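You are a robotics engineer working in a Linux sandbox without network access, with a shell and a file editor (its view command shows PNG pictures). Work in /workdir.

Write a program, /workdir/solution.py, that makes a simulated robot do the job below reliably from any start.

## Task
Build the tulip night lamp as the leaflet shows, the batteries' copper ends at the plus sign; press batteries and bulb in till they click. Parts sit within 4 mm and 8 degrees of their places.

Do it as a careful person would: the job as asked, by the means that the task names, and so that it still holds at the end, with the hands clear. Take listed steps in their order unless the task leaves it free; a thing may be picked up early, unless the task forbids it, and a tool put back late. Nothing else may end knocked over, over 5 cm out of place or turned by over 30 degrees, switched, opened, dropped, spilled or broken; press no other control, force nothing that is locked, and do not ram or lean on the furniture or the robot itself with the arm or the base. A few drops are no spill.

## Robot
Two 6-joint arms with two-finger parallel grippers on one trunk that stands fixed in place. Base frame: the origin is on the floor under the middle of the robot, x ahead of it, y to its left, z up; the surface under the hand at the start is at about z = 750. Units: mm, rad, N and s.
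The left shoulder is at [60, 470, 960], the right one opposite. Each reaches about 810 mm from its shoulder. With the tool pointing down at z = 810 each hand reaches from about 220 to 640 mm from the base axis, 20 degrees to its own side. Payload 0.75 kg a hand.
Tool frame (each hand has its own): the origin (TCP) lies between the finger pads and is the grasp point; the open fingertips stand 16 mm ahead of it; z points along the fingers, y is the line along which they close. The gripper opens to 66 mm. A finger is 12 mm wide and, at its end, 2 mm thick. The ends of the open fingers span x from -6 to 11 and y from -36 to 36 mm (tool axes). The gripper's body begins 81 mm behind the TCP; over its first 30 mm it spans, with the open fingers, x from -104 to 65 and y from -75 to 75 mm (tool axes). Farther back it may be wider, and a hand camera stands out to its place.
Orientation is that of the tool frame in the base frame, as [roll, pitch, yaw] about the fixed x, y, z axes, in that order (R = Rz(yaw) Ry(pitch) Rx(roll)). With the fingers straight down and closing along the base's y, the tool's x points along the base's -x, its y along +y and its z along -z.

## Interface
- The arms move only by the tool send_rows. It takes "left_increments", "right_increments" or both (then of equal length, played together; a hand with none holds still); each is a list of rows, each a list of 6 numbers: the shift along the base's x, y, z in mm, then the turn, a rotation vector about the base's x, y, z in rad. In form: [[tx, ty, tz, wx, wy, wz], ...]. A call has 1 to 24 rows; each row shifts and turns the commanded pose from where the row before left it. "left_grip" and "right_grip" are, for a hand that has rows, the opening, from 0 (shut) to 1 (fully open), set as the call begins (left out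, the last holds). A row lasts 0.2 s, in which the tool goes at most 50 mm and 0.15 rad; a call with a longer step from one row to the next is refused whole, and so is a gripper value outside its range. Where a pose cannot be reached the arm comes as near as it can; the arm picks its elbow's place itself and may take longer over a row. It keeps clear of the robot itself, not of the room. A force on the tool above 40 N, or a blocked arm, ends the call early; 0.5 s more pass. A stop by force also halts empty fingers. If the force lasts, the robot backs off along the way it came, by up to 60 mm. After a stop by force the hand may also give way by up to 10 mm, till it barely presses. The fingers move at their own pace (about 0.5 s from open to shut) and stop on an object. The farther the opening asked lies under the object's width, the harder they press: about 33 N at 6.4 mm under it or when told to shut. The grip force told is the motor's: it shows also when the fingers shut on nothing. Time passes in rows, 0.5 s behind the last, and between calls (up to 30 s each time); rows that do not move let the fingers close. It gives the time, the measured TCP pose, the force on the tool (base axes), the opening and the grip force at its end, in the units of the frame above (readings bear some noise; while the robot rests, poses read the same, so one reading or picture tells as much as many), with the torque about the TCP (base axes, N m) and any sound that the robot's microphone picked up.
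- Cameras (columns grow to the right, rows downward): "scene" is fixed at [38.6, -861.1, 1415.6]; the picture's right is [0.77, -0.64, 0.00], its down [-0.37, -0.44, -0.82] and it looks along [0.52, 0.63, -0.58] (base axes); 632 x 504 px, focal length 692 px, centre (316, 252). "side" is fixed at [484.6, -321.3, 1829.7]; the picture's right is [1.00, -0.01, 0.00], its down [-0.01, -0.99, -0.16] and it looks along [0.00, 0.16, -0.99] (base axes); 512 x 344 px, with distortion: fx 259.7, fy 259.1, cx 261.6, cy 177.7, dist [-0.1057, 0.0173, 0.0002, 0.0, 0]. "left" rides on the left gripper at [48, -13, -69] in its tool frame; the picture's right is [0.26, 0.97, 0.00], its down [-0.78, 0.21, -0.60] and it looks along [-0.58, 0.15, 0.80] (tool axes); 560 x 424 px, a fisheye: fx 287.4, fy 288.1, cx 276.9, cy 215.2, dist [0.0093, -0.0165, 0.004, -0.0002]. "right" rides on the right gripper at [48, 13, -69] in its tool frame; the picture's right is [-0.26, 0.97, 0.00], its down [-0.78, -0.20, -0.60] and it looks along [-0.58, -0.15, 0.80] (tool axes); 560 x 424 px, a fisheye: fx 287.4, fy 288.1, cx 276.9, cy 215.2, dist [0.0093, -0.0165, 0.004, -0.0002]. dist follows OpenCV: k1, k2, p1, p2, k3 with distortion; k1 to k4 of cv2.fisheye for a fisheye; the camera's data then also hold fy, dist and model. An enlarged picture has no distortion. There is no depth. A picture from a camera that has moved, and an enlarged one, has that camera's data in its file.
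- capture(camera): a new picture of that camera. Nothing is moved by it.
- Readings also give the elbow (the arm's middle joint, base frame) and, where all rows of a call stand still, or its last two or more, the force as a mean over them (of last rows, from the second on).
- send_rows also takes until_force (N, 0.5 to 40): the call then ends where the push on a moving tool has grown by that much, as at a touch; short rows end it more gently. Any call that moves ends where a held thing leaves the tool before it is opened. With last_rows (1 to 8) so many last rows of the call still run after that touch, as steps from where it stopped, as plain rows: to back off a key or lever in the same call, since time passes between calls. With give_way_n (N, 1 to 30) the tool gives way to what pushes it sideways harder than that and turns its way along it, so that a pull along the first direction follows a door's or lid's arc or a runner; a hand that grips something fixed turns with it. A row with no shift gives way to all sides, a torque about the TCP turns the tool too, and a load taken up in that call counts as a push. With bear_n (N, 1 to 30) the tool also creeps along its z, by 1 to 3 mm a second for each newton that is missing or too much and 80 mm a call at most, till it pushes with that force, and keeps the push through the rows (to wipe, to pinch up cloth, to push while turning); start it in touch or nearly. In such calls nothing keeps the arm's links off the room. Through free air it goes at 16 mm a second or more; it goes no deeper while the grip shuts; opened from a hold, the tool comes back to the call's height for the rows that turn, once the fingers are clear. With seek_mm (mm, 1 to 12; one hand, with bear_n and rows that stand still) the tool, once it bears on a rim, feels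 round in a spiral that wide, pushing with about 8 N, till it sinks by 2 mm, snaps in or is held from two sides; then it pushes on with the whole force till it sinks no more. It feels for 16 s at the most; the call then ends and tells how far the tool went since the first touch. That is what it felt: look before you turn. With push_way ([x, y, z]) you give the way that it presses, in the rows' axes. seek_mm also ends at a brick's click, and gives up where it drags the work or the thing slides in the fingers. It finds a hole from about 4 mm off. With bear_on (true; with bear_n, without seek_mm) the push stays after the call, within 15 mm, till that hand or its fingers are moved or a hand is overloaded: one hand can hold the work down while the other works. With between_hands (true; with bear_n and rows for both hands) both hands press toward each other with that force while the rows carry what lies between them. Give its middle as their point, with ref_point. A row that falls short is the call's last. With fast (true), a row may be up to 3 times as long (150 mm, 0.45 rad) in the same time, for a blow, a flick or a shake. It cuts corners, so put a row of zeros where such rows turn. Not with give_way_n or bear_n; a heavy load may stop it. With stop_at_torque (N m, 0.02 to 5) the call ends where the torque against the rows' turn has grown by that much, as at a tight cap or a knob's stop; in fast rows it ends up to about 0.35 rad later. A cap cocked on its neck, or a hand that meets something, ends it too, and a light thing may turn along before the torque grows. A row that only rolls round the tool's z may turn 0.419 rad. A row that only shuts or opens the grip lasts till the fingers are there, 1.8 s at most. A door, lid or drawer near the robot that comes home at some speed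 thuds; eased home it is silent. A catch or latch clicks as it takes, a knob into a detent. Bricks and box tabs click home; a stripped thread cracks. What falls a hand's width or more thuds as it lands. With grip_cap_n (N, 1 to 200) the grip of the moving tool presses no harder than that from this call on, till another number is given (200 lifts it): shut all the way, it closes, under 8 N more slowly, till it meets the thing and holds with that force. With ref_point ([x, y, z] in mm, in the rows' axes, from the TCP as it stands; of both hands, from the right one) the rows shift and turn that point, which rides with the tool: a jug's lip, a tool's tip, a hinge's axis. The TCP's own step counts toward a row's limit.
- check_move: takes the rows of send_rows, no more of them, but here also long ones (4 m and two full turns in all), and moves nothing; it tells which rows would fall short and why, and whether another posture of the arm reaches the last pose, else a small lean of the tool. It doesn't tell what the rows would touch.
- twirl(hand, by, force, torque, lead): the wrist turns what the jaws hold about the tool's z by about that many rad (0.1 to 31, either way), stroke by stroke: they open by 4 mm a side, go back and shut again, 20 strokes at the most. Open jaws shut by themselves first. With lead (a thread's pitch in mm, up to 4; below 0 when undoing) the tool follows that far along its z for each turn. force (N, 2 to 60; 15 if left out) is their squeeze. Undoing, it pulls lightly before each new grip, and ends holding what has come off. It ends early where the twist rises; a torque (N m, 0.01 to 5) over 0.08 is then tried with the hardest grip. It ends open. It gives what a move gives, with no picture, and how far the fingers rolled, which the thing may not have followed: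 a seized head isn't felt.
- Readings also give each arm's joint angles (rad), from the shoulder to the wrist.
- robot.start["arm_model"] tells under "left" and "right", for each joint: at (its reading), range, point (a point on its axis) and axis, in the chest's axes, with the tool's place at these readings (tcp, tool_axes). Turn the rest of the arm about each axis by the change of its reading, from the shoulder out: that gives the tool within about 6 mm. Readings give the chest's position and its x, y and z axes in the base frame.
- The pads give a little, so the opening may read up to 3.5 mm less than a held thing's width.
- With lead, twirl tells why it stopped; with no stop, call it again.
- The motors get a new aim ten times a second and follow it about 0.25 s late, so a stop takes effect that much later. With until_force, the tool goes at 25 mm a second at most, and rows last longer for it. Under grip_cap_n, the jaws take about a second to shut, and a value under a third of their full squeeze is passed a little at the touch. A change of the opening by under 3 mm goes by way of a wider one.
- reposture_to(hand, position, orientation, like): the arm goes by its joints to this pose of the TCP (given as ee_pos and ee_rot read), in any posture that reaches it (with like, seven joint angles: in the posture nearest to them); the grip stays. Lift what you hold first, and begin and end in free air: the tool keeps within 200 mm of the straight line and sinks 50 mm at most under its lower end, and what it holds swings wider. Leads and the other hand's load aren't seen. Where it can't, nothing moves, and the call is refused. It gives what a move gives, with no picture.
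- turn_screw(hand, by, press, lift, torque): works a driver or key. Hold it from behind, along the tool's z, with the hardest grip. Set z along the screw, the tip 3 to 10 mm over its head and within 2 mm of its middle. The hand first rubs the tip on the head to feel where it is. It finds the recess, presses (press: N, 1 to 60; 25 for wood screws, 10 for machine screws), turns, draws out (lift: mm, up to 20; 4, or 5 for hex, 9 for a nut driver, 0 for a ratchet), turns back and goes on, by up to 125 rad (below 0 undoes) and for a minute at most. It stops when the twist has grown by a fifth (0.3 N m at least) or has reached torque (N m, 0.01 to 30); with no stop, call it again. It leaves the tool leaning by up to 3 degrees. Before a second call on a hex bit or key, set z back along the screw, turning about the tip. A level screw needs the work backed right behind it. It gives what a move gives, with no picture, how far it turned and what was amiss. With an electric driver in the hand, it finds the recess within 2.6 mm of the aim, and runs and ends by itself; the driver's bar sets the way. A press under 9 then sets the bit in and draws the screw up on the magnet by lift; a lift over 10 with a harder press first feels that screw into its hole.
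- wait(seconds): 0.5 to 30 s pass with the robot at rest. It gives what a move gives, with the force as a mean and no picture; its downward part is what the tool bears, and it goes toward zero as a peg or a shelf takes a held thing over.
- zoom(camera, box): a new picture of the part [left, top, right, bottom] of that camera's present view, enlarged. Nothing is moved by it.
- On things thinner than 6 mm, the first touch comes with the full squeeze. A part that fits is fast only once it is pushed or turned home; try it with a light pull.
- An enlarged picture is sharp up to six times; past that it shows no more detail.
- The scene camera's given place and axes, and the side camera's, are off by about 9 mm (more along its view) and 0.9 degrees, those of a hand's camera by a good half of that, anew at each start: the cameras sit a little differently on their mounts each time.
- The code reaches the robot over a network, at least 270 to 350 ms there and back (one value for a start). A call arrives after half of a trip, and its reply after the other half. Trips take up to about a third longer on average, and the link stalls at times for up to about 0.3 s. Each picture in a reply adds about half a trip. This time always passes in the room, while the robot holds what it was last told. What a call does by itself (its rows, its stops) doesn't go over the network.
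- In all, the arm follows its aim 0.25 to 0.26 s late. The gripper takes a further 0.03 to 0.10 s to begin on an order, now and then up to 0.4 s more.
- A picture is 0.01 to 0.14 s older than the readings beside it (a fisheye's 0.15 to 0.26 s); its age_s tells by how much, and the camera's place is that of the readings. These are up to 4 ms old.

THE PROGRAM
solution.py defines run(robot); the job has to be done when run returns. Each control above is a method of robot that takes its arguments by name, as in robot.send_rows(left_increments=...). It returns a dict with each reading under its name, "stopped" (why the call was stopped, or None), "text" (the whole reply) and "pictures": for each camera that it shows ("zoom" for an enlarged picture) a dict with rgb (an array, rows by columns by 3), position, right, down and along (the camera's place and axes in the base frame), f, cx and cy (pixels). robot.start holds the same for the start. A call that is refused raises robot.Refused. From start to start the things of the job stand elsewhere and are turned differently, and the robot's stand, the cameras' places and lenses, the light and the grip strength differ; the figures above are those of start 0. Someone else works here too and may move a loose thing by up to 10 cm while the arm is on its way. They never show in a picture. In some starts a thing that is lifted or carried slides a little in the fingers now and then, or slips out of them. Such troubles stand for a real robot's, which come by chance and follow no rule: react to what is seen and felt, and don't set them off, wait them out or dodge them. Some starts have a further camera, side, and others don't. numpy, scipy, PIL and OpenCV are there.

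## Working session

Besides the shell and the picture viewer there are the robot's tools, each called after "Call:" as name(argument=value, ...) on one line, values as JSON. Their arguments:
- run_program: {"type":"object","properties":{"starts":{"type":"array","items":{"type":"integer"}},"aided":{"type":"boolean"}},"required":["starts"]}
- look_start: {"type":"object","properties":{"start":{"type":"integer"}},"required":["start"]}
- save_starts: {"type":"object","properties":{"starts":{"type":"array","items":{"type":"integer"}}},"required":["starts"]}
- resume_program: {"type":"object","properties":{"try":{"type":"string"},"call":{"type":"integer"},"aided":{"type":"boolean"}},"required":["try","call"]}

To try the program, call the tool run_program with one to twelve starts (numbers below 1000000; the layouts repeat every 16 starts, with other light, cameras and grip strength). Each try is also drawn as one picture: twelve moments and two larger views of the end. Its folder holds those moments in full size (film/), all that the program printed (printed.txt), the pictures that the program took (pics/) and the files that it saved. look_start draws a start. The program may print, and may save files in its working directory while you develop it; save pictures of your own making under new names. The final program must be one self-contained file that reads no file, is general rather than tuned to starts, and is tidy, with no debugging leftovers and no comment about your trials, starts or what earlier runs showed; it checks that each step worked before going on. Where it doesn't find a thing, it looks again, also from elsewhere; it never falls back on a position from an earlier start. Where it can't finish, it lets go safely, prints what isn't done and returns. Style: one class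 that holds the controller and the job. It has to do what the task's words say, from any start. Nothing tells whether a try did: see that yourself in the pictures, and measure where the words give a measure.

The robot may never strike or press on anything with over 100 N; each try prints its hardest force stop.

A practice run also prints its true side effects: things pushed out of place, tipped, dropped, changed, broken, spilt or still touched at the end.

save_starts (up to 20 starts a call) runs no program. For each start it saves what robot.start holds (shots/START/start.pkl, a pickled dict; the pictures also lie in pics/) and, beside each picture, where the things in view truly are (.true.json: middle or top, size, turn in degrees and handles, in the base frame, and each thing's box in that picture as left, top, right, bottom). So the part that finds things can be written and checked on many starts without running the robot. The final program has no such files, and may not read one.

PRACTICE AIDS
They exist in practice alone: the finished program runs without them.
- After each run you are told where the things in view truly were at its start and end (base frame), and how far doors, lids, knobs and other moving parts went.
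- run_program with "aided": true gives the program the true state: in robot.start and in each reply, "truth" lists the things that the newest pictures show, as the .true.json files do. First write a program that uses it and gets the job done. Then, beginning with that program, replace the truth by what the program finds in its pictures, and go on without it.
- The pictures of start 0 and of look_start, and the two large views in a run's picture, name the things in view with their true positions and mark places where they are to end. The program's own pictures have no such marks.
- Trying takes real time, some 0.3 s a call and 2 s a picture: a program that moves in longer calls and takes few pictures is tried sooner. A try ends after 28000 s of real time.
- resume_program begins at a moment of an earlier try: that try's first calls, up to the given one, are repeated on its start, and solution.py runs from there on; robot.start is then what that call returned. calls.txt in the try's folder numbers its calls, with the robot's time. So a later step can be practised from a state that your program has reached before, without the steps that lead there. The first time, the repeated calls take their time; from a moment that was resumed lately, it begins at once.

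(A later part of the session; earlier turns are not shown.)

```bash
cd /workdir && cat src/f_job.py | sed -n 1,520p
```

```text
# ---------------------------------------------------------------- the job

ERROR_SPREADS = np.array([.012, .012, .012, .05, .05, .05, 4, 4, 4, .01, .01, .01, 5, 5, 1.5])
STOCK = {'tulip': 3, 'deck': 1, 'dome': 1, 'battery': 2, 'bulb': 1, 'ring': 1}
LOOKOUTS = {'left': (260, 70), 'right': (-520, -330, -140)}
LEAFLET_PLACES = [shifted(spin(yaw), (x, y, TABLE))
                  for x, y, yaw in product(range(760, 470, -10), range(-360, 361, 20), (-.2, -.1, 0, .1, .2))]
SURE, FAIR, GONE = .68, .55, .25
FELT = .45
RECKLESS = 90
BENT_ELBOW = .8
FLAT = [3, 3, .1, .001, .001, .01]
ON_TABLE = [4, 4, 3, .007, .007, .015]
LOOSE = [6, 6, 6, .1, .1, .15]
IN_HAND = [1.3, .8, 4, .04, .1, .04]


def new_thing(kind, T):
    return Record(kind=kind, shape=SHAPES[kind], T=T, seat=T, views=[], failures=[])


def middle_of(thing):
    return apply(thing.T, thing.shape.middle)


def grounded(shape, T):
    """The pose shifted so that the shape's middle is over the origin and its lowest point level with it."""
    return shifted(T, -np.r_[apply(T, shape.middle)[:2], apply(T, shape.hull)[:, 2].min()])


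def resting(thing):
    """The ways a part may next rest on a level surface at the origin; only an overturned ring has more than one."""
    rests = [rest for rest, _ in thing.shape.rests]
    rests = rests[:1] if len(rests) == 1 or thing.kind == 'ring' and thing.T[2, 2] > -.4 else rests[:0:-1]
    return [grounded(thing.shape, np.eye(4) if rest[2, 2] > .9 else rest) for rest in rests]


def slipped(stopped):
    return 'left the tool' in str(stopped)


def misplacement(shape, T, seat):
    """How far, in mm and degrees, a part at T is from a seat."""
    off = inv(seat) @ T
    turn = 0 if shape.turns == ROUND else abs(wrap(yaw_of(off), 2 * np.pi / shape.turns))
    return norm(off[:3, 3]), np.degrees(max(angle(off[:3, 2], Z), turn))


def sits(thing, seat):
    shift, turn = misplacement(thing.shape, thing.T, seat)
    return shift < (2 if HANDLING[thing.kind].push else 4) and turn < (7 if thing.shape.turns == ROUND else 5.5)


class LampBuilder:
    """Moves the arms, keeps track of the things on the table and builds the lamp."""

    def __init__(self, robot):
        self.robot = robot
        self.arms = [Record(name=hand, shoulder=SHOULDERS[hand], slack=np.zeros(6), error=np.zeros(15), load=None,
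                            lag=np.zeros(6), parked=False) for hand in ('right', 'left')]
        self.things = [new_thing('stand', np.eye(4)), new_thing('unseen', np.eye(4))]
        self.lamp, self.sightings, self.discord, self.clicked = [], [], 0, False
        self.floor = 945.
        self.random = np.random.default_rng(0)
        self.read(robot.start)
        for arm, other in zip(self.arms, self.arms[::-1]):
            picture = robot.start['pictures'][arm.name]
            arm.other, arm.lens, arm.size = other, lens_of(picture), picture['rgb'].shape[:2]
            arm.mount, arm.gains = inv(self.tool(arm)) @ camera_of(picture), colour_gains(picture['rgb'])

    # ------------------------------------------------------------ moving

    def read(self, reply):
        self.reply = reply
        self.clicked |= any(sound in str(reply.get('heard')) for sound in ('click', 'snap'))
        for arm in self.arms:
            arm.q, arm.gap = joints_read(arm.name, reply), reply[arm.name + '_finger_gap']
            arm.push, arm.squeeze = reply[arm.name + '_force'][2], reply[arm.name + '_grip_force']

    def joints(self, arm):
        return arm.q + arm.error[:6]

    def tool(self, arm):
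        return forward(arm.shoulder, self.joints(arm))

    def mount(self, arm):
        return arm.mount @ twist(arm.error[6:12])

    def send(self, arm, rows, gap=None, **options):
        """Plays rows on one arm, and sets its opening; gives the reason if they were stopped.

        The robot may report a lightly pinched part as gone while it is still held; the next look settles that.
        """
        if gap is not None:
            options[arm.name + '_grip'] = float(np.clip(gap / OPEN, 0, 1))
        arm.parked, start = False, self.tool(arm)
        for first in range(0, len(rows), 24):
            options[arm.name + '_increments'] = np.round(rows[first:first + 24], 5).tolist()
            self.read(self.robot.send_rows(**options))
            self.trace('send', arm, rows)
            stopped, options = self.reply['stopped'], {}
            if arm.load and (arm.gap < 1.5 or slipped(stopped) and not HANDLING[arm.load.kind].shut):
                self.lose(arm)
            if stopped:
                arm.slack, arm.lag = np.zeros((2, 6))
                return stopped
        arm.lag = arm.lag + np.sum(rows, 0) - step_between(start, self.tool(arm))
        return None

    def follow(self, arm, path, gap=None):
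        """Runs through joint angles; each joint's aim leads by its dead band, so that it does not stick."""
        q, rows = self.joints(arm), []
        aim = forward(arm.shoulder, q + arm.slack)
        for goal in path:
            moves = abs(goal - q) > 1.5e-3
            arm.slack = np.where(moves, np.sign(goal - q) * dead_band(arm.shoulder, goal), arm.slack)
            q, before = np.where(moves, goal, q), aim
            aim = forward(arm.shoulder, q + arm.slack)
            row = step_between(before, aim)
            count = int(max(norm(row[:3]) / 48, norm(row[3:]) / .145)) + 1
            rows += [row / count] * count
        stopped = self.send(arm, rows + [np.zeros(6)], gap)
        if slipped(stopped) and arm.load and path:
            return self.follow(arm, path[norm(path - self.joints(arm), axis=1).argmin() + 1:])
        return stopped

    def line(self, arm, poses, step=10.):
        """Joint angles that take the tool along straight lines through the poses."""
        path = []
        for start, goal in zip(poses, poses[1:]):
            count = int(norm(step_between(start, goal) * [1, 1, 1, 200, 200, 200]) / step) + 1
            path += [inverse(arm.shoulder, between(start, goal, k / count)) for k in range(1, count + 1)]
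        return path

    def rise(self, arm, height):
        start = self.tool(arm)
        return self.follow(arm, self.line(arm, [start, shifted(start, Z * height)]))

    def nudge(self, arm, shift):
        """Shifts the tool without turning it, which the arm does most finely."""
        count = int(norm(shift) / 6) + 1
        stopped = self.send(arm, [np.r_[shift / count, 0, 0, 0]] * count + [np.zeros(6)])
        return None if slipped(stopped) and arm.load else stopped

    def glide(self, arm, goal, point, within):
        """Comes down on a slant until a point that rides with the tool is over the place where the goal puts it.

        A joint that turns back sticks at first, so a goal that has been passed is flown at anew.
        """
        if strain(arm.shoulder, goal, .07) == np.inf:
            return False
        rates, way = slant(arm.shoulder, goal)
        for attempt in range(12):
            now, allowed = self.tool(arm), within * (1 + attempt / 8)
            shift = apply(goal, point) - apply(now, point)
            ahead = (inverse(arm.shoulder, shifted(now, shift - 1.5 * Z)) - self.joints(arm))[:3] / rates
            skewed = norm(step_between(now, goal)[3:]) > .026 + .003 * attempt
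            if np.hypot(*shift[:2]) < allowed and -5 < shift[2] < 3 and not skewed:
                return True
            if skewed or ahead.min() < -2 * within:
                poses = [now, shifted(goal, -np.clip(ahead.max(), 20, 30) * way), shifted(goal, -8 * way)]
                stopped = self.follow(arm, self.line(arm, poses, 7))
            else:
                short = np.clip(.35 * ahead.min(), 0, 4) if norm(shift) > 5 else 0
                stopped = self.nudge(arm, shift - way * short)
            if stopped or arm.push > 9:
                break
        return False

    def sink(self, arm, goal, point, step, force=5):
        """Goes straight down to the goal in steps; gives the height above it at which something held it up."""
        arm.lag, self.clicked = np.zeros(6), False
        left = whole = apply(goal, point) - apply(self.tool(arm), point)
        for _ in range(int(abs(whole[2]) / step) + 5):
            drop = -left[2] / np.ceil(max(-left[2], .1) / step)
            behind = .2 * min(0, whole[2] - left[2] + 30) - arm.lag[2]
            if drop < .7 or behind > (4 if arm.push > force else 13) or self.clicked:
                break
            stopped = self.nudge(arm, np.r_[np.clip(left[:2], -.25 * drop, .25 * drop), -drop])
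            left = apply(goal, point) - apply(self.tool(arm), point)
            if stopped:
                break
        return -left[2]

    def relax(self, arm):
        """Takes back the push that has built up since the tool began to sink."""
        if arm.lag[2] < -1.5:
            self.send(arm, [-arm.lag / 3] * 3)

    def balls(self, arm, gap=None):
        """Balls that fill the gripper, at its opening or the given one, and its load."""
        balls = gripper(arm.name, round(gap or arm.gap))
        if arm.load is None:
            return balls
        skin = apply(arm.held, arm.load.shape.skin)
        return np.vstack([balls, np.c_[skin, np.ones(len(skin))]])

    def besides(self, *things):
        """Everything that stands on the table but these."""
        skip = things + tuple(arm.load for arm in self.arms)
        return [thing for thing in self.things if all(thing is not other for other in skip)]

    def clearance(self, arm, tools, gap=None):
        """For each tool pose, the least gap between the arm with its load and everything else."""
        own = arm_balls(arm.shoulder, tools, self.balls(arm, gap))
        theirs = arm_balls(arm.other.shoulder, self.tool(arm.other)[None], self.balls(arm.other))[0]
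        large, theirs = own[:, own[0, :, 3] > 8, None], theirs[theirs[:, 3] > 8]
        apart = norm(large[..., :3] - theirs[:, :3], axis=3) - large[..., 3] - theirs[:, 3]
        return np.minimum(room(own, self.besides(), self.floor).min(1), apart.min((1, 2)) - 25)

    def raised(self, arm, T, level):
        """The tool's pose lifted to a level, and drawn in as far as that takes."""
        inward = unit((arm.shoulder - T[:3, 3]) * (1, 1, 0))
        poses = np.array([shifted(T, Z * max(0, level - T[2, 3]) + inward * back) for back in range(0, 200, 10)])
        return poses[np.argmax(strain(arm.shoulder, poses) < np.inf)]

    def unfold(self, arm):
        """Bends an elbow that is stretched past straight, which rows cannot do."""
        now = self.tool(arm)
        nearer = shifted(now, 50 * unit((arm.shoulder - now[:3, 3]) * (1, 1, 0)))
        q = inverse(arm.shoulder, self.raised(arm, nearer, now[2, 3] + 20)) - arm.error[:6]
        goal = forward(SHOULDERS[arm.name], q)
        self.read(self.robot.reposture_to(hand=arm.name, position=goal[:3, 3].tolist(),
                                          orientation=Rotation.from_matrix(goal[:3, :3]).as_euler('xyz').tolist(),
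                                          like=np.insert(q * JOINT_SIGNS[arm.name], 2, 0).tolist()))
        self.trace('unfolded', arm.q, q)
        arm.slack = np.zeros(6)

    def travel(self, arm, goal, then=(), gap=None):
        """Goes to a pose through free air, by the lowest way that keeps clear, and then along a path."""
        for _ in range(3):
            if arm.q[2] < LOWEST[2]:
                self.unfold(arm)
        ends, routes = np.array([self.tool(arm), goal]), []
        at_ends = self.clearance(arm, ends, gap)
        for level in range(790, 1200, 25):
            vias = np.array([ends[0], self.raised(arm, ends[0], level), self.raised(arm, goal, level), goal])
            vias = np.clip(inverse(arm.shoulder, vias), LOWEST - .1, HIGHEST + .1)
            path = sweep(arm.shoulder, vias, 28 if arm.load else 40) + [vias[-1]]
            tools = np.array([forward(arm.shoulder, q) for q in path])
            away = norm(tools[:, None, :3, 3] - ends[:, :3, 3], axis=2)
            wanted = np.minimum(25, (at_ends - 2 + .15 * away).min(1))
            routes.append((min(0, (self.clearance(arm, tools, gap) - wanted).min()), -level, path))
            if routes[-1][0] == 0:
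                break
        return self.follow(arm, max(routes)[2] + list(then), gap)

    def fly_in(self, arm, goal, height, gap=None):
        """Travels to a height over the goal and starts down the slant toward it."""
        way = slant(arm.shoulder, goal)[1]
        poses = [shifted(goal, -24 * way + Z * max(0, height - 24)), shifted(goal, -24 * way), shifted(goal, -13 * way)]
        return self.travel(arm, poses[0], self.line(arm, poses, 14), gap)

    def park(self, arm):
        if not arm.parked:
            self.travel(arm, pose(DOWN, (290, arm.shoulder[1] * .92, 1075)))
            arm.parked = True

    # ------------------------------------------------------------ looking

    def look(self, arm, points=None, margin=0.):
        """A view from a hand's camera: the whole of it, or enlarged on some points and a margin around them."""
        view = Record(arm=arm, q=arm.q, lens=arm.lens, T=self.tool(arm) @ self.mount(arm), tints={},
                      mask=finger_mask(arm.lens, self.mount(arm), arm.gap, arm.size))
        if points is None:
            picture = self.robot.capture(camera=arm.name)['pictures'][arm.name]
        else:
            size = np.array(arm.size[::-1])
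            pixels = np.clip(pixels_of(view, points), 0, size)
            spare = arm.lens.f[0] * margin / norm(points.mean(0) - view.T[:3, 3])
            half = np.clip(np.ptp(pixels, axis=0).max() / 2 + spare, 46, 180)
            centre = np.clip((pixels.min(0) + pixels.max(0)) / 2, half, size - half)
            corners = [int(c) for c in np.r_[centre - half, centre + half]]
            picture = self.robot.zoom(camera=arm.name, box=corners)['pictures']['zoom']
            view.lens = lens_of(picture)
            grid = np.stack(np.meshgrid(*(np.arange(n) for n in picture['rgb'].shape[1::-1])), -1)
            view.mask = sample(view.mask, project(arm.lens, rays_of(view, grid) @ view.T[:3, :3]))
        view.tone = cv2.GaussianBlur(picture['rgb'] * arm.gains, (0, 0), .6)
        self.trace('look', view)
        return view

    def look_at(self, arm, things, margin):
        return self.look(arm, np.vstack([apply(thing.T, thing.shape.hull) for thing in things]), margin)

    def hiding(self, thing=None):
        """The shapes that may hide a thing."""
        for arm in self.arms:
            if arm.load:
                arm.load.T = self.tool(arm) @ arm.held
        return [(other.shape, other.T) for other in self.things
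                if other is not thing and other.kind not in ('stand', 'unseen')]

    def vantages(self, arm, point, near, far, aside=0.):
        """Free postures from which the camera sees the point past the fingers, each with its strain and its ray."""
        mount, found = self.mount(arm), []
        heading = np.arctan2(*(point - arm.shoulder)[1::-1])
        ranges = [(-2.6, 2.6), (-.5, 1.), (-.4, .4), (-aside, aside), (-.4 - aside / 4, -.35), (near, far)]
        for yaw, tilt, lean, across, down, reach in self.random.uniform(*np.transpose(ranges), (700, 6)):
            R = rot(Z * (heading + yaw)) @ rot([lean, -tilt, 0]) @ DOWN
            ray = R @ mount[:3, :3] @ unit(np.array([across, down, 1]))
            if ray[2] < -.5:
                found.append(Record(T=pose(R, point - reach * ray - R @ mount[:3, 3]), ray=ray, reach=reach))
        tools = np.array([v.T for v in found])
        for v, q, cost in zip(found, inverse(arm.shoulder, tools), strain(arm.shoulder, tools)):
            v.q, v.cost = q, cost
        gaps = self.clearance(arm, tools, OPEN)
        return [v for v, gap in zip(found, gaps) if gap > 20 and v.cost < 4 and v.q[2] > BENT_ELBOW]

    def survey(self, arms, rounds=3):
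        """Yields whole views of the table from above; each further round strays more from the usual lookouts."""
        for stray, arm in product(np.linspace(0, 1, rounds), arms):
            self.park(arm.other)
            lookouts = sorted(LOOKOUTS[arm.name], key=lambda y: abs(y - self.tool(arm)[1, 3]))
            for y, tilt in product(lookouts, (0, .33, .66)):
                x, across, yaw = self.random.uniform(-1, 1, 3) * stray * (40, 80, .8)
                R = rot(Z * (.2 * np.arctan2(y - arm.shoulder[1], 240) + yaw)) @ rot(-Y * tilt) @ DOWN
                self.travel(arm, pose(R, (310 + 100 * tilt + x, y + across, 1075)), gap=4)
                yield self.look(arm)

    def detect(self, view, kind, thing=None):
        """Looks closely at the likeliest unexplained patches of a kind's colour; gives the best that is one.

        A part that has gone astray may rest in any way, and on top of something.
        """
        shape, others, results = SHAPES[kind], self.hiding(thing), []
        (colour, radius, patch), astray = shape.sign, thing is not None and kind in STOCK and not self.built(thing)
        bases = [other for other in self.besides(thing) if other.kind in ('board', 'foot', 'lamp', 'deck')]
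        for level, (rest, headings) in product((0, 26, 52), shape.rests) if astray else [(0, shape.rests[0])]:
            offset = apply(rest, patch)
            places = [place for place in patches(view, colour, radius, TABLE + level + offset[2])
                      if unexplained(view, place, colour, others)
                      and (not level or room(np.r_[place, shape.radius], bases, 0, 1) < 0)]
            for place in places[:3]:
                starts = [pose(p=place) @ turn @ shifted(rest, -offset) for turn in spins(headings)]
                close = self.look(view.arm, np.vstack([apply(T, shape.hull) for T in starts]), 12 + 12 * astray)
                result = recognise(close, shape, starts, 12 + radius / 4, others, [8, 8, 8, .07, .07, .15],
                                   astray or abs(rest[2, 2]) < .7)
                self.trace('fit', 'detect', new_thing(kind, starts[0]), result)
                buried = kind in STOCK and apply(result.T, shape.hull)[:, 2].min() < TABLE - 14
                if result.share > SURE and not buried:
                    results.append(result)
                    if result.share > .8 or not astray:
                        return result
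        return max(results, key=lambda result: result.share, default=None)

    # ------------------------------------------------------------ calibration

    def camera(self, arm, q, error):
        return forward(SHOULDERS[arm.name] + error[12:], q + error[:6]) @ arm.mount @ twist(error[6:12])

    def mismatch(self, sighting, error, T):
        return sighting.weight @ untwist(inv(self.camera(sighting.arm, sighting.q, error) @ sighting.seen) @ T)

    def adjust(self):
        """Solves for both arms' joint offsets, camera mounts and shoulders, and for the landmarks' places."""
        marks = list({id(s.mark): s.mark for s in self.sightings}.values())

        def unpack(x):
            errors = {arm.name: error for arm, error in zip(self.arms, x[:30].reshape(2, 15) * ERROR_SPREADS)}
            return errors, {id(mark): shifted(spin(yaw), (a, b, TABLE))
                            for mark, (a, b, yaw) in zip(marks, x[30:].reshape(-1, 3))}

        def residuals(x):
            errors, places = unpack(x)
            return np.concatenate([x[:30]] + [self.mismatch(s, errors[s.arm.name], places[id(s.mark)])
                                              for s in self.sightings])

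        start = [arm.error / ERROR_SPREADS for arm in self.arms] + [np.r_[m.T[:2, 3], yaw_of(m.T)] for m in marks]
        solved = least_squares(residuals, np.concatenate(start), method='lm', ftol=1e-4)
        errors, places = unpack(solved.x)
        for arm in self.arms:
            arm.error = errors[arm.name]
            arm.shoulder = SHOULDERS[arm.name] + arm.error[12:]
        for mark in marks:
            mark.T = places[id(mark)]
        self.discord = 2 * solved.cost

    def note_sighting(self, thing, result):
        """Adds a sighting; if it contradicts the arm's earlier ones of that landmark, it replaces them."""
        view, noise = result.view, result.doubt + np.diag([.4] * 3 + [.003] * 3) ** 2
        sighting = Record(arm=view.arm, q=view.q, kind=thing.kind, mark=thing.mark, seen=inv(view.T) @ result.T,
                          weight=np.linalg.cholesky(inv(noise)).T)
        before = self.discord
        self.sightings.append(sighting)
        self.adjust()
        self.trace('sighting', self.discord - before)
        if self.discord > before + 25:
            self.sightings = [s for s in self.sightings if s.arm is not view.arm or s.kind != thing.kind] + [sighting]
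            sighting.mark = thing.mark = Record(T=result.T)
            self.adjust()
        thing.T = thing.mark.T

    def sensitivity(self, arm, q, T):
        """How a sighting of a landmark at T changes with each of the arm's errors and with the landmark's place."""
        weight, steps = np.diag([2.] * 3 + [200.] * 3), np.diag(ERROR_SPREADS)[:12] / 1000
        sighting = Record(arm=arm, q=q, seen=inv(self.camera(arm, q, arm.error)) @ T, weight=weight)
        return np.array([self.mismatch(sighting, arm.error + step, T) * 1000 for step in steps]
                        + [weight[i] * size for i, size in ((0, 100), (1, 100), (5, 1))]).T

    def landmark(self, arm, kind):
        """Finds a large thing before the arm is calibrated."""
        for view in self.survey([arm]):
            result = self.detect(view, kind)
            if result:
                thing = new_thing(kind, result.T)
                thing.mark = Record(T=result.T)
                self.note_sighting(thing, result)
                return thing
        raise RuntimeError(f'the {kind} was not found')

    def calibrate(self, arm, thing, count):
        """Looks at a landmark from the postures that tell most about the arm's errors."""
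        for _ in range(count + 7):
            rates = [self.sensitivity(arm, s.q, s.mark.T) for s in self.sightings if s.arm is arm]
            doubt = inv(np.eye(15) + sum(J.T @ J for J in rates))
            options = [v for v in self.vantages(arm, thing.T[:3, 3], 230, 450, .5)
                       if thing.T[0, 3] + v.ray[0] * 90 / v.ray[2] > 270]
            for v in options:
                J = self.sensitivity(arm, v.q - arm.error[:6], thing.T)
                v.spread = J @ doubt @ J.T
                v.worth = np.linalg.slogdet(np.eye(6) + v.spread)[1] - .6 * abs(v.q - self.joints(arm)).max()
            if not options:
                return
            best = max(options, key=lambda v: v.worth)
            fresh = not any(s.arm is arm and s.mark is thing.mark for s in self.sightings)
            error = np.clip(np.sqrt(np.trace(best.spread[:3, :3])), 25 if fresh else 8, 45)
            self.travel(arm, best.T)
            view, spreads = self.look_at(arm, [thing], error), [error] * 3 + [error / 200] * 3
            result = recognise(view, thing.shape, [thing.T], error, [], spreads)
            self.trace('fit', 'cal', thing, result)
            if result.share < SURE:
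                result = self.detect(self.look(arm), thing.kind)
            if result:
                self.note_sighting(thing, result)
            if sum(s.arm is arm and s.mark is thing.mark for s in self.sightings) >= count:
                return

    # ------------------------------------------------------------ finding things

    def take_stock(self):
        """Calibrates both arms and finds everything on the table."""
        right, left = self.arms
        self.foot = self.landmark(right, 'foot')
        self.calibrate(right, self.foot, 6)
        self.board = self.landmark(left, 'board')
        self.calibrate(left, self.board, 4)
        self.calibrate(left, self.foot, 2)
        self.board.T = self.board.mark.T
        leaflet, scores = new_thing('leaflet', LEAFLET_PLACES[0]), 0
        self.lamp = [self.foot]
        self.things += [self.foot, self.board, leaflet] + [new_thing('tulip', self.board.T @ pose(p=p)) for p in RACK]
        for view in self.survey([left, right]):
            scores += likeness(coarser(view, leaflet.T[:3, 3], 4), leaflet.shape, LEAFLET_PLACES, 10)
            leaflet.T = LEAFLET_PLACES[np.argmax(scores)]
            for kind in STOCK:
                while kind in self.missing() and (result := self.detect(view, kind)):
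                    self.things.append(new_thing(kind, result.T))
            if not self.missing():
                break
        else:
            raise RuntimeError('not found: ' + ', '.join(self.missing()))
        self.things = [thing for thing in self.things if thing.kind != 'unseen']
        self.floor = TABLE + 12
        self.find(self.foot)

    def of_kind(self, kind):
        return [thing for thing in self.things if thing.kind == kind]

    def missing(self):
        return [kind for kind, count in STOCK.items() if len(self.of_kind(kind)) < count]

    def put(self, thing, T):
        """Notes a thing's pose, with the least turn that its symmetry allows; the parts of the lamp keep together."""
        T = max(T @ np.array(spins(thing.shape.turns)), key=lambda P: (P * thing.T)[:3, :3].sum())
        change = T @ inv(thing.T)
        for part in self.lamp if self.built(thing) else [thing]:
            part.T = change @ part.T

    def built(self, thing):
        return any(thing is part for part in self.lamp)

    def track(self, view, thing, error):
        """Refines the pose of a thing that is about where it was; tells whether it is, or None if in doubt."""
        spreads = ON_TABLE if self.built(thing) else FLAT if thing is self.board else LOOSE
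        result = fit([view] + thing.views, thing.shape, thing.T, error, spreads, self.hiding(thing))
        self.trace('fit', 'track', thing, result)
        if result.share > FAIR:
            self.put(thing, result.T)
            return True
        return False if result.share < GONE and result.count > 25 else None

    def face(self, thing):
        """Brings a free camera close over a thing, with a clear line of sight from a new side."""
        point, options = middle_of(thing), []
        near, steep = 110 + thing.shape.radius, {'foot': .97, 'tulip': .7}.get(thing.kind, .85)
        for far, arm in product((90, 260), [arm for arm in self.arms if arm.load is None]):
            for v in self.vantages(arm, point, near, near + far) if far == 90 or not options else []:
                line = point - v.ray * np.linspace(thing.shape.radius, v.reach, 16)[:, None]
                cone = np.c_[line, np.linspace(.6 * thing.shape.radius, 5, 16)]
                hidden = room(cone, self.besides(thing), 0).min() < 0
                stale = sum(5 * max(0, .9 - angle(v.ray, point - view.T[:3, 3])) + (view.arm is not arm)
                            for view in thing.views)
                effort = .3 * v.cost + .4 * abs(v.q - self.joints(arm)).max() + arm.parked + (arm.name == 'left')
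                options.append((effort + 6 * abs(v.ray[2] + steep) + 4 * hidden + stale + v.reach / 100, arm, v))
        if not options:
            raise RuntimeError(f'the {thing.kind} is out of sight')
        _, arm, best = min(options, key=lambda option: option[0])
        self.park(arm.other)
        self.travel(arm, best.T, gap=OPEN)
        return arm

    def find(self, thing):
        """Makes sure where a thing is, a slim one from two sides, and searches the table if it is not there."""
        for attempt in range(6):
            thing.views = []
            view = self.look_at(self.face(thing), [thing], 20)
            result = recognise(view, thing.shape, [thing.T], 12, self.hiding(thing), LOOSE, not self.built(thing))
            self.trace('fit', 'find', thing, result)
            if result.share > SURE - .04 * attempt:
```

```bash
cd /workdir && cat src/f_job.py | sed -n 520,1000p
```

```text
            if result.share > SURE - .04 * attempt:
                self.put(thing, result.T)
                if np.ptp(thing.shape.hull[:, 0]) > 50:
                    return
                thing.views = [view]
                view = self.look_at(self.face(thing), [thing], 14)
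                if self.track(view, thing, 8):
                    return thing.views.append(view)
            result = self.detect(self.look(view.arm), thing.kind, thing)
            if attempt and not result:
                views = self.survey([arm for arm in self.arms if arm.load is None], 2)
                result = next(filter(None, (self.detect(view, thing.kind, thing) for view in views)), None)
                if not result:
                    break
            if result:
                self.put(thing, result.T)
        raise RuntimeError(f'the {thing.kind} was lost')

    def find_lamp(self, busy):
        """Has the other arm find the foot anew, and then the dome or else the deck, whose holes tell the heading."""
        self.park(busy)
        self.find(self.foot)
        for part in [part for part in self.lamp if part.kind in ('deck', 'dome')][-1:]:
            self.find(part)
        self.park(busy.other)

    # ------------------------------------------------------------ planning a move

    def ease(self, thing, T, height, skew=0.):
        """For each arm and hold: its cost with the part at T and height mm above, the tool's pose and the opening.

        With a skew, the fingers come down askew around the thick of a lying part and turn it as they close.
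        """
        ways, things = HANDLING[thing.kind].holds, self.besides(thing)
        if thing.shape.turns == ROUND:
            T = pose(frame(T[:3, 2], Z + .01 * X), T[:3, 3])
        turns, skews = np.array(spins(thing.shape.turns)), [skew * (hold.width == ways[0].width) for hold in ways]
        tools = np.vstack([swung(T, apply(T, hold.point), T[:3, 0] * by) @ turns @ hold.T
                           for hold, by in zip(ways, skews)])
        gaps = [min(OPEN, hold.gap + 32 * abs(np.tan(by))) for hold, by in zip(ways, skews)]
        found = []
        for arm in self.arms:
            costs = strain(arm.shoulder, tools) + strain(arm.shoulder, shifted(tools, Z * height)) + 8 * abs(skew)
            costs[(tools[:, 2, 2] > .05) | (abs(tools[:, 2, 1]) > .45)] = np.inf
            usable = np.flatnonzero(costs < np.inf)
            if len(usable):
                own = np.array([gripper(arm.name, round(gap)) for gap in gaps])[usable // len(turns)]
                balls = arm_balls(arm.shoulder, tools[usable], own)
                sizes = balls[..., 3]
                costs[usable] += 3 * np.maximum(0, .2 * sizes - room(balls, things, enough=10)).max(1)
                costs[usable] += 4 * np.max([np.maximum(0, 1 - room(balls + (0, 0, lift, 0), things) / (3 + .6 * sizes))
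                                             for lift in (4, 35)], (0, 2)) ** 2
            for hold, gap, row, options in zip(ways, gaps, np.split(costs, len(ways)), np.split(tools, len(ways))):
                cost = row.min() + sum(1 + plan.cost / 5 for plan in thing.failures
                                       if plan.arm is arm and np.array_equal(plan.hold.T, hold.T))
                found.append(Record(arm=arm, hold=hold, gap=gap, cost=cost, tool=options[row.argmin()]))
        return found

    def free_spots(self, thing):
        """Yields spots of the table or the board with room for a part: four for both arms, then two for the right."""
        edge = min(apply(large.T, large.shape.hull)[:, 0].min() for large in (self.foot, self.board))
        extent = norm(apply(resting(thing)[-1], thing.shape.hull)[:, :2], axis=1).max()
        grid = np.stack(np.broadcast_arrays(np.arange(edge - 9, 595, 3)[:, None], np.arange(-333, 334, 3), TABLE), -1)
        grid[..., 2] += 8 * (abs(apply(inv(self.board.T), grid)[..., :2]) < (115, 80)).all(-1)
        free = room(np.insert(grid + 3 * Z, 3, 0, -1), self.besides(thing), 0, 3) > 1
        spare = 3 * distance_transform_edt(np.pad(free, 1))[1:-1:2, 1:-1:2] - extent
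        spots, spare = grid[::2, ::2][spare > 4], spare[spare > 4]
        tall = room(np.insert(spots + 95 * Z, 3, 0, -1), self.besides(thing), 0, 160)
        right, left = (norm(spots[:, :2] - SHOULDERS[arm.name][:2], axis=1) for arm in self.arms)
        shared = .7 * np.minimum(tall, 110) - np.maximum(np.maximum(right, left), 560)
        merit = 3 * np.minimum(spare, 12)
        for handiness in [shared] * 4 + [tall - np.maximum(right, 420)] * 2:
            spot = spots[np.argmax(merit + handiness)]
            yield spot
            merit[norm(spots - spot, axis=1) < 60] -= 1000

    def stopovers(self, thing):
        """Poses in which a part could rest on the free spots."""
        return [shifted(turn @ rest, spot) for rest in resting(thing) for spot in self.free_spots(thing)
                for turn in spins(6)]

    def choose(self, thing, goal, taking=None):
        """How to move a part next: straight to its goal, or first to a stopover if that is much easier.

        Ways of taking it that are given are good for the move to a stopover only. A stopover at which the ring is
        not yet upright is rated by the holds that turn it further.
        """
        style = HANDLING[thing.kind]

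        def plan(taking, placing, final, extra=0.):
            a, b = min(zip(taking, placing), key=lambda pair: pair[0].cost + pair[1].cost + pair[0].hold.cost)
            return Record(arm=a.arm, hold=a.hold, gap=a.gap, cost=a.cost + b.cost + a.hold.cost + extra, final=final,
                          grasp=inv(thing.T) @ a.tool, goal=b.tool @ inv(a.hold.T))

        here, placing = self.ease(thing, thing.T, style.reach_in + 25), self.ease(thing, goal, style.hover)
        best, taking = plan(here, placing, True), taking or here
        if best.cost < 6:
            return best
        if min(way.cost for way in taking) > 5 and not style.soft and abs(thing.T[2, 2]) < .5:
            askew = [self.ease(thing, thing.T, style.reach_in + 25, skew) for skew in (-1, -.7, -.35, .35, .7, 1)]
            taking = [min(ways, key=lambda way: way.cost) for ways in zip(taking, *askew)]
        least = min(way.cost for way in taking) + min(way.cost + way.hold.cost for way in placing) + 3
        for via in self.stopovers(thing):
            if best.cost < least + 2:
                break
            there = self.ease(thing, via, style.hover)
            onward = plan(there, placing, True).cost
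            if thing.kind == 'ring' and via[2, 2] < .5:
                onward = 15 * (1 - via[2, 2]) + min(way.cost for way in there if way.hold.T[2, 2] < -.9 * via[2, 2])
            best = min(best, plan(taking, there, False, onward + 3), key=lambda p: p.cost)
        return best

    # ------------------------------------------------------------ handling a part

    def grip(self, arm, style, gap):
        """Brings the fingers to an opening, and orders it anew if a stop by force has halted them."""
        stopped = self.send(arm, np.zeros((6, 6)), gap, grip_cap_n=style.squeeze)
        if stopped:
            self.send(arm, np.zeros((8, 6)), None if slipped(stopped) else gap)

    def take_hold(self, thing, plan):
        """Closes the fingers on a part; gives the things on which it stands, or None if it was not gripped.

        Fingers that are held up beside the part are narrowed and go on.
        """
        arm, hold, style = plan.arm, plan.hold, HANDLING[thing.kind]
        before, pads = thing.T, apply(inv(hold.T), hold.point)
        self.park(arm.other)
        stopped = self.fly_in(arm, shifted(thing.T @ plan.grasp, Z * style.reach_in), 30, plan.gap)
        view = self.look_at(arm, [thing], 10)
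        seen = not stopped and self.track(view, thing, 4)
        if not stopped and (seen is False or max(misplacement(thing.shape, thing.T, before)) > 10):
            return None
        bases = [other for other in self.besides(thing)
                 if room(np.r_[thing.T[:3, 3], 0], [other], 0) < 3 and self.track(view, other, 5)]
        goal = thing.T @ plan.grasp
        over = seen and self.glide(arm, shifted(goal, Z * style.reach_in), pads, 1.)
        left = self.sink(arm, goal, pads, 10 if plan.cost < 15 else 4) if over else np.inf
        if 3 < left < 8:
            self.send(arm, np.zeros((3, 6)), hold.width + 1.5)
            left = self.sink(arm, goal, pads, 4)
            self.trace('narrowed', left)
        if left < 3:
            thing.views = []
            self.grip(arm, style, hold.width * style.shut)
            if -3 < hold.width - arm.gap < style.give:
                held = inv(self.tool(arm)) @ goal @ inv(hold.T)
                arm.load, arm.held = thing, shifted(held, -Y * apply(held, hold.point)[1])
                return bases
            self.send(arm, np.zeros((4, 6)), plan.gap)
        thing.failures.append(plan)
        self.rise(arm, 40)
        return None

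    def pick(self, thing, plan):
        """Takes hold of a part and lifts it; tells whether it is in the hand.

        A part that has slid out past the fingertips is put back before it falls.
        """
        arm, bases = plan.arm, self.take_hold(thing, plan)
        if bases is None:
            return False
        start = self.tool(arm)
        self.lift(arm, bases)
        if self.aim(arm, plan.hold) and apply(arm.held, plan.hold.point)[2] > FINGERTIP + 4:
            self.trace('putback')
            self.sink(arm, start, np.zeros(3), 6)
            self.relax(arm)
            self.lose(arm)
        if arm.load is None:
            thing.failures.append(plan)
            self.send(arm, np.zeros((4, 6)), plan.gap)
            self.rise(arm, 40)
        return arm.load is not None

    def set_right(self, thing, plan):
        """Presses home a part that stands loose in its seat, or turns one that is askew; tells whether it clicked."""
        arm, style = plan.arm, HANDLING[thing.kind]
        if self.take_hold(thing, plan) is None:
            return False
        if style.push:
            self.press(arm, arm.held[:3, 3], style.push)
            self.relax(arm)
        else:
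            axis = self.tool(arm)[:3, 2]
            turn = wrap(yaw_of(plan.goal) - yaw_of(thing.T), 2 * np.pi / thing.shape.turns) / axis[2]
            self.send(arm, [np.r_[0, 0, 0, axis * turn / 6]] * 6 + [np.zeros(6)])
        self.let_go(arm, thing, plan.hold.gap)
        thing.failures.append(plan)
        return self.clicked

    def push_home(self, ring, dome, seat):
        """Pushes down a ring that hangs on the knob, with a fingertip on each of two sides that are level."""
        options = []
        for arm, hold in product(self.arms, STRADDLES):
            above = shifted(dome.T @ seat @ hold.T, 30 * Z)
            options.append((strain(arm.shoulder, above) + hold.cost + 15 * abs(above[:, 1] @ ring.T[:, 2]), arm, hold))
        _, arm, hold = min(options, key=lambda option: option[0])
        tips = apply(inv(hold.T), hold.point)
        self.park(arm.other)
        self.fly_in(arm, shifted(dome.T @ seat @ hold.T, 24 * Z), 30, hold.gap)
        seen = self.track(self.look_at(arm, [ring, dome], 8), dome, 4)
        if seen and self.glide(arm, shifted(dome.T @ seat @ hold.T, 24 * Z), tips, 1.):
            self.sink(arm, dome.T @ seat @ hold.T, tips, 6, 12)
            self.trace('pushed', self.left)
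            self.relax(arm)
            ring.T = dome.T @ seat
        self.rise(arm, 45)

    def lift(self, arm, bases, tight=False):
        """Lifts the part in the hand, and puts it back if one of the bases on which it stood comes along.

        After a tight fit they must be seen to stay. A standing tulip is first set upright, or it would jam in its hole.
        """
        start, T = self.tool(arm), self.tool(arm) @ arm.held
        upright = swung(start, apply(T, Z * 10), np.cross(T[:3, 2], Z) * (arm.load.kind == 'tulip' and T[2, 2] > .9))
        self.follow(arm, self.line(arm, [start, upright, shifted(upright, Z * 45)]))
        if arm.load and bases:
            self.hiding()
            view = self.look_at(arm, [arm.load], 10)
            stayed = [self.track(view, base, 5) for base in bases]
            if False in stayed or tight and not all(stayed):
                self.follow(arm, self.line(arm, [self.tool(arm), upright]))
                self.let_go(arm, arm.load, min(OPEN, arm.gap + 22))

    def lose(self, arm):
        """Notes that the part has left the hand; it is taken to be on its seat if that is near, else on the table."""
        if arm.load is None:
            return
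        thing, arm.load = arm.load, None
        thing.T = self.tool(arm) @ arm.held
        if norm((thing.T - thing.seat)[:2, 3]) < 45:
            thing.T = thing.seat
        else:
            thing.T = shifted(grounded(thing.shape, thing.T), np.r_[middle_of(thing)[:2], TABLE])
        self.trace('lost', thing.kind, thing.T[:3, 3])

    def measure(self, arm, hold, view):
        """Measures the part in the hand; tells whether it was recognised.

        If its outline fits badly, it is sought as if it had slid or swung between the fingers. It has to fit
        better if the fingers do not feel it.
        """
        thing, shape = arm.load, arm.load.shape
        others = self.hiding(thing)
        if HANDLING[thing.kind].soft:
            shape = squashed(shape, arm.held[1, :3], np.clip(arm.gap / hold.width, .4, 1))
        pinch, across = apply(thing.T, hold.point), self.tool(arm)[:3, 1]
        pivot = pose(frame(arm.held[2, :3] - thing.T[2, :3], arm.held[0, :3]), hold.point)
        results = [fit([view], shape, thing.T, 4, IN_HAND, others, pivot)]
        if results[0].share < .85:
            starts = [shifted(swung(thing.T, pinch, across * a), Z * z) for a in (-.06, .06) for z in (-6, 0, 6)]
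            results += [fit([view], shape, T, 5, IN_HAND, others, pivot) for T in starts]
        if max(result.share for result in results) < SURE:
            starts = search(view, shape, [swung(thing.T, pinch, across * a) for a in np.arange(-8, 9) * .08], 9, 3)
            results += [fit([view], shape, T, 4, LOOSE, others, pivot) for T in starts]
        result = max(results, key=lambda r: r.share + r.even + .14 * (r is results[0]))
        self.trace('fit', 'held' if result is results[0] else 'slid', thing, result)
        recognised = result.share > (.5 if arm.squeeze > FELT else SURE)
        if recognised:
            thing.T = onto_stem_end(view, result.T, pinch, others) if thing.kind == 'tulip' else result.T
            arm.held = inv(self.tool(arm)) @ thing.T
            self.trace('tip', thing.T[:3, 3] - result.T[:3, 3])
        return recognised

    def aim(self, arm, hold, anchor=None, error=2.5):
        """Looks at the part in the hand and at the anchor below it; tells whether both are where they should be.

        An anchor that is hard to see is trusted, and one that is gone is sought with the free hand. A part that
        is neither seen nor felt is lost.
        """
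        if arm.load is None:
            return False
        self.hiding()
        view = self.look_at(arm, [arm.load] + [anchor] * bool(anchor), 8)
        if anchor and self.track(view, anchor, error) is False:
            self.rise(arm, HANDLING[arm.load.kind].hover)
            self.find_lamp(arm)
            return False
        measured = self.measure(arm, hold, view)
        if not measured and arm.squeeze < FELT:
            self.lose(arm)
        return measured

    def press(self, arm, point, most):
        """Presses down at a point that rides with the tool, harder and harder until it clicks."""
        J = jacobian(arm.shoulder, self.joints(arm), apply(self.tool(arm), point))
        row = jacobian(arm.shoulder, self.joints(arm)) @ (J.T @ np.r_[-2.5 * Z, 0, 0, 0] / STIFFNESS)
        for _ in range(0, most, 5):
            if self.clicked or self.send(arm, [row, row, np.zeros(6)]):
                break

    def target(self, plan, height):
        """The tool's pose at which the part in the hand is so high above its seat."""
        seat = plan.anchor.T @ plan.seat if plan.anchor else plan.seat
        return shifted(seat @ inv(plan.arm.held), Z * height)

    def steer(self, plan, height, within):
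        return self.glide(plan.arm, self.target(plan, height), apply(plan.arm.held, plan.lead), within)

    def lower(self, plan, height, step):
        return self.sink(plan.arm, self.target(plan, height), apply(plan.arm.held, plan.lead), step)

    def line_up(self, plan, style):
        """Carries the part in the hand to where it can go straight down; tells whether it is there."""
        arm, hold, anchor, top = plan.arm, plan.hold, plan.anchor, style.mouth or style.entry
        if anchor is None:
            stopped = self.fly_in(arm, self.target(plan, style.entry), 30)
            self.aim(arm, hold)
            return not stopped and arm.load and self.steer(plan, style.entry, 3)
        if self.fly_in(arm, self.target(plan, top), style.hover - top) or not self.aim(arm, hold, anchor, 5):
            return False
        if style.mouth and not (self.steer(plan, top, 3) and self.lower(plan, style.entry + 20, 16) < 3
                                and self.aim(arm, hold, anchor, 4)):
            return False
        return (self.steer(plan, style.entry + 7, 3) and self.aim(arm, hold, anchor)
                and self.steer(plan, style.entry, style.within) and (not style.catch or self.thread(plan, style)))

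    def thread(self, plan, style):
        """Eases the ring onto the knob; if its rim catches, the seat is shifted toward the side that rises."""
        arm, hold, dome = plan.arm, plan.hold, plan.anchor
        if not (self.aim(arm, hold, dome) and self.steer(plan, style.entry, 1.3 * style.within)):
            return False
        for height in (style.catch + 2, style.catch - 2):
            self.lower(plan, height, 4)
            if not self.aim(arm, hold, dome):
                return False
            off = inv(dome.T @ plan.seat) @ self.tool(arm) @ arm.held
            self.trace('stage', height, off[:3, 3], 57.3 * off[:2, 2])
            if norm(off[:2, 2]) > .12:
                plan.seat = plan.seat @ pose(p=-unit(off[:3, 2] * (1, 1, 0)))
                self.lift(arm, [dome], tight=True)
                return False
        return True

    def settle(self, plan, style, shape):
        """Lowers the part in the hand onto its seat, and presses it if it has to click; tells whether it is down."""
        arm, hold, anchor = plan.arm, plan.hold, plan.anchor

        def entered():
            return (self.tool(arm) @ arm.held)[2, 3] < (self.target(plan, style.entry - 5) @ arm.held)[2, 3]

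        self.lower(plan, style.stop, 6)
        self.trace('sunk', self.left + style.stop)
        if anchor and style.push and (entered() or self.aim(arm, hold, anchor) and entered()):
            self.press(arm, arm.held[:3, 3], style.push)
        self.relax(arm)
        known = self.clicked or self.aim(arm, hold, anchor) or arm.load and not anchor
        shift, turn = misplacement(shape, self.tool(arm) @ arm.held, self.target(plan, 0) @ arm.held)
        self.trace('seated', known, shift, turn, self.clicked)
        allowed = 6 if not anchor else 1.5 if style.push else 4
        return self.clicked or known and turn < 10 and shift < allowed or anchor and shift < style.catch

    def place(self, thing, plan, anchor):
        """Carries the part in the hand to its goal and lets go; tells whether it got there, else lays it down.

        The goal is a seat on the anchor or, with no anchor, a spot on the table.
        """
        arm, style = plan.arm, HANDLING[thing.kind]
        plan.anchor, plan.seat = anchor, inv(anchor.T) @ plan.goal if anchor else plan.goal
        plan.lead = np.zeros(3) if anchor else thing.shape.middle
        for attempt in range(5 if anchor else 3):
            if self.line_up(plan, style) and self.settle(plan, style, thing.shape):
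                self.let_go(arm, thing, plan.hold.gap)
                return True
            self.rise(arm, max(0, self.target(plan, style.hover)[2, 3] - self.tool(arm)[2, 3]))
            if arm.load is None:
                return False
            if anchor and attempt == 2:
                self.find_lamp(arm)
        thing.failures.append(plan)
        self.set_down(arm)
        return False

    def let_go(self, arm, thing, gap):
        arm.load, thing.T = None, self.tool(arm) @ arm.held
        self.send(arm, np.zeros((4, 6)), gap)
        self.rise(arm, HANDLING[thing.kind].reach_in + 25)

    def set_down(self, arm):
        """Lays the part in the hand on a free spot, the way it rests there if the hold allows that, and lets go."""
        thing, now = arm.load, grounded(arm.load.shape, self.tool(arm) @ arm.held)
        at_rest = [via @ turn for via in self.stopovers(thing) for turn in spins(thing.shape.turns)]
        as_is = [shifted(turn @ now, spot) for spot in self.free_spots(thing) for turn in spins(6)]
        tools = np.array(at_rest + as_is) @ inv(arm.held)
        gaps = room(arm_balls(arm.shoulder, tools, gripper(arm.name, round(arm.gap) + 10)), self.besides()).min(1)
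        costs = strain(arm.shoulder, tools) - np.minimum(gaps, 2) + 9 * (abs(tools[:, 2, 1]) > .45)
        costs[len(at_rest):] += 6
        goal, lead = tools[costs.argmin()], apply(arm.held, thing.shape.middle)
        self.fly_in(arm, shifted(goal, 12 * Z), 40)
        self.sink(arm, shifted(goal, -12 * Z), lead, 5)
        self.relax(arm)
        self.let_go(arm, thing, min(OPEN, arm.gap + 24))

    def install(self, thing, anchor, seat):
        """Brings a part to its seat, given in the anchor's frame, and checks that it sits there."""
        for _ in range(12):
            thing.seat = anchor.T @ seat
            self.find(thing)
            if sits(thing, anchor.T @ seat) or self.advance(thing, anchor, seat):
                thing.views = []
                return self.lamp.append(thing)
        raise RuntimeError(f'the {thing.kind} is not in its place')

    def advance(self, thing, anchor, seat):
        """Makes the next move that takes a part toward its seat; tells whether it is known to be there."""
        style, off = HANDLING[thing.kind], thing.T[:3, 3] - apply(anchor.T, seat[:3, 3])
        hangs = norm(off[:2]) < 8 and off[2] > 1 and thing.T[2, 2] > .92
        if hangs and 3 < off[2] < style.catch + 3:
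            self.push_home(thing, anchor, seat)
            return False
        plan = self.choose(thing, anchor.T @ seat)
        self.trace('plan', thing, plan)
        if plan.cost > RECKLESS:
            raise RuntimeError(f'the {thing.kind} cannot be reached safely')
        shift, turn = misplacement(thing.shape, thing.T, plan.goal)
        if hangs and style.push and shift < style.entry - 5 or thing.shape.turns != ROUND and shift < 3 and turn < 25:
            return self.set_right(thing, plan)
        moved = self.pick(thing, plan) and self.place(thing, plan, anchor if plan.final else None)
        return moved and plan.final and self.check(plan.arm, thing, anchor, seat)

    def check(self, arm, thing, anchor, seat):
        """Whether a part that was just let go has clicked, or is seen on its seat."""
        thing.T = anchor.T @ seat
        view = self.look_at(arm, [thing, anchor], 8)
        anchored = self.track(view, anchor, 6) is not False
        thing.T = anchor.T @ seat
        seen = self.clicked or anchored and self.track(view, thing, 4)
        self.trace('checked', seen, *misplacement(thing.shape, thing.T, anchor.T @ seat))
        return seen and sits(thing, anchor.T @ seat)

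    def make_room(self, thing, goal, coming):
        """Moves a part elsewhere if it could hardly be taken once a thing that is yet to come stands there."""
        for _ in range(3):
            taking = self.ease(thing, thing.T, HANDLING[thing.kind].reach_in + 25)
            self.things.append(coming)
            later = self.ease(thing, thing.T, HANDLING[thing.kind].reach_in + 25)
            cramped = min(way.cost for way in later) > min(way.cost for way in taking) + 3
            plan = cramped and self.choose(thing, goal, taking)
            self.things.pop()
            if not plan or plan.final:
                return
            if thing.views and self.pick(thing, plan) and self.place(thing, plan, None):
                return
            self.find(thing)

    # ------------------------------------------------------------ the leaflet's steps

    def loose(self, kind):
        """The part of a kind that is farthest from the foot and not yet in the lamp."""
        parts = [thing for thing in self.of_kind(kind) if not self.built(thing)]
        return max(parts, key=lambda thing: norm(middle_of(thing) - middle_of(self.foot)))

    def build(self):
        self.take_stock()
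        for y in (-21, 21):
            self.install(self.loose('battery'), self.foot, pose(frame(X, Z), (0, y, 19.2)))
        deck, dome, ring = (self.loose(kind) for kind in ('deck', 'dome', 'ring'))
        self.install(deck, self.foot, pose(p=Z * 30))
        self.foot.kind, self.foot.shape = 'lamp', SHAPES['lamp']
        self.install(self.loose('bulb'), deck, pose(p=Z * 10))
        for hole in sorted(DECK_HOLES, key=lambda hole: -norm(apply(deck.T, hole) - SHOULDERS['right'])):
            self.install(self.loose('tulip'), deck, pose(p=hole + Z * 6))
        coming = new_thing('dome', self.foot.T @ pose(p=Z * 34.7))
        self.make_room(ring, coming.T @ pose(p=Z * 143), coming)
        self.install(dome, self.foot, pose(p=Z * 34.7))
        dome.T = pose(frame(dome.T[:3, 2], self.foot.T[:3, 0]), dome.T[:3, 3])
        self.install(ring, dome, pose(p=Z * 143))

    def retire(self):
        """Sets down whatever is still held, and takes the hands away."""
        for arm in self.arms:
            if arm.load:
                self.set_down(arm)
            self.park(arm)

    def undone(self):
        return [kind for kind, count in STOCK.items() if sum(part.kind == kind for part in self.lamp) < count]
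```

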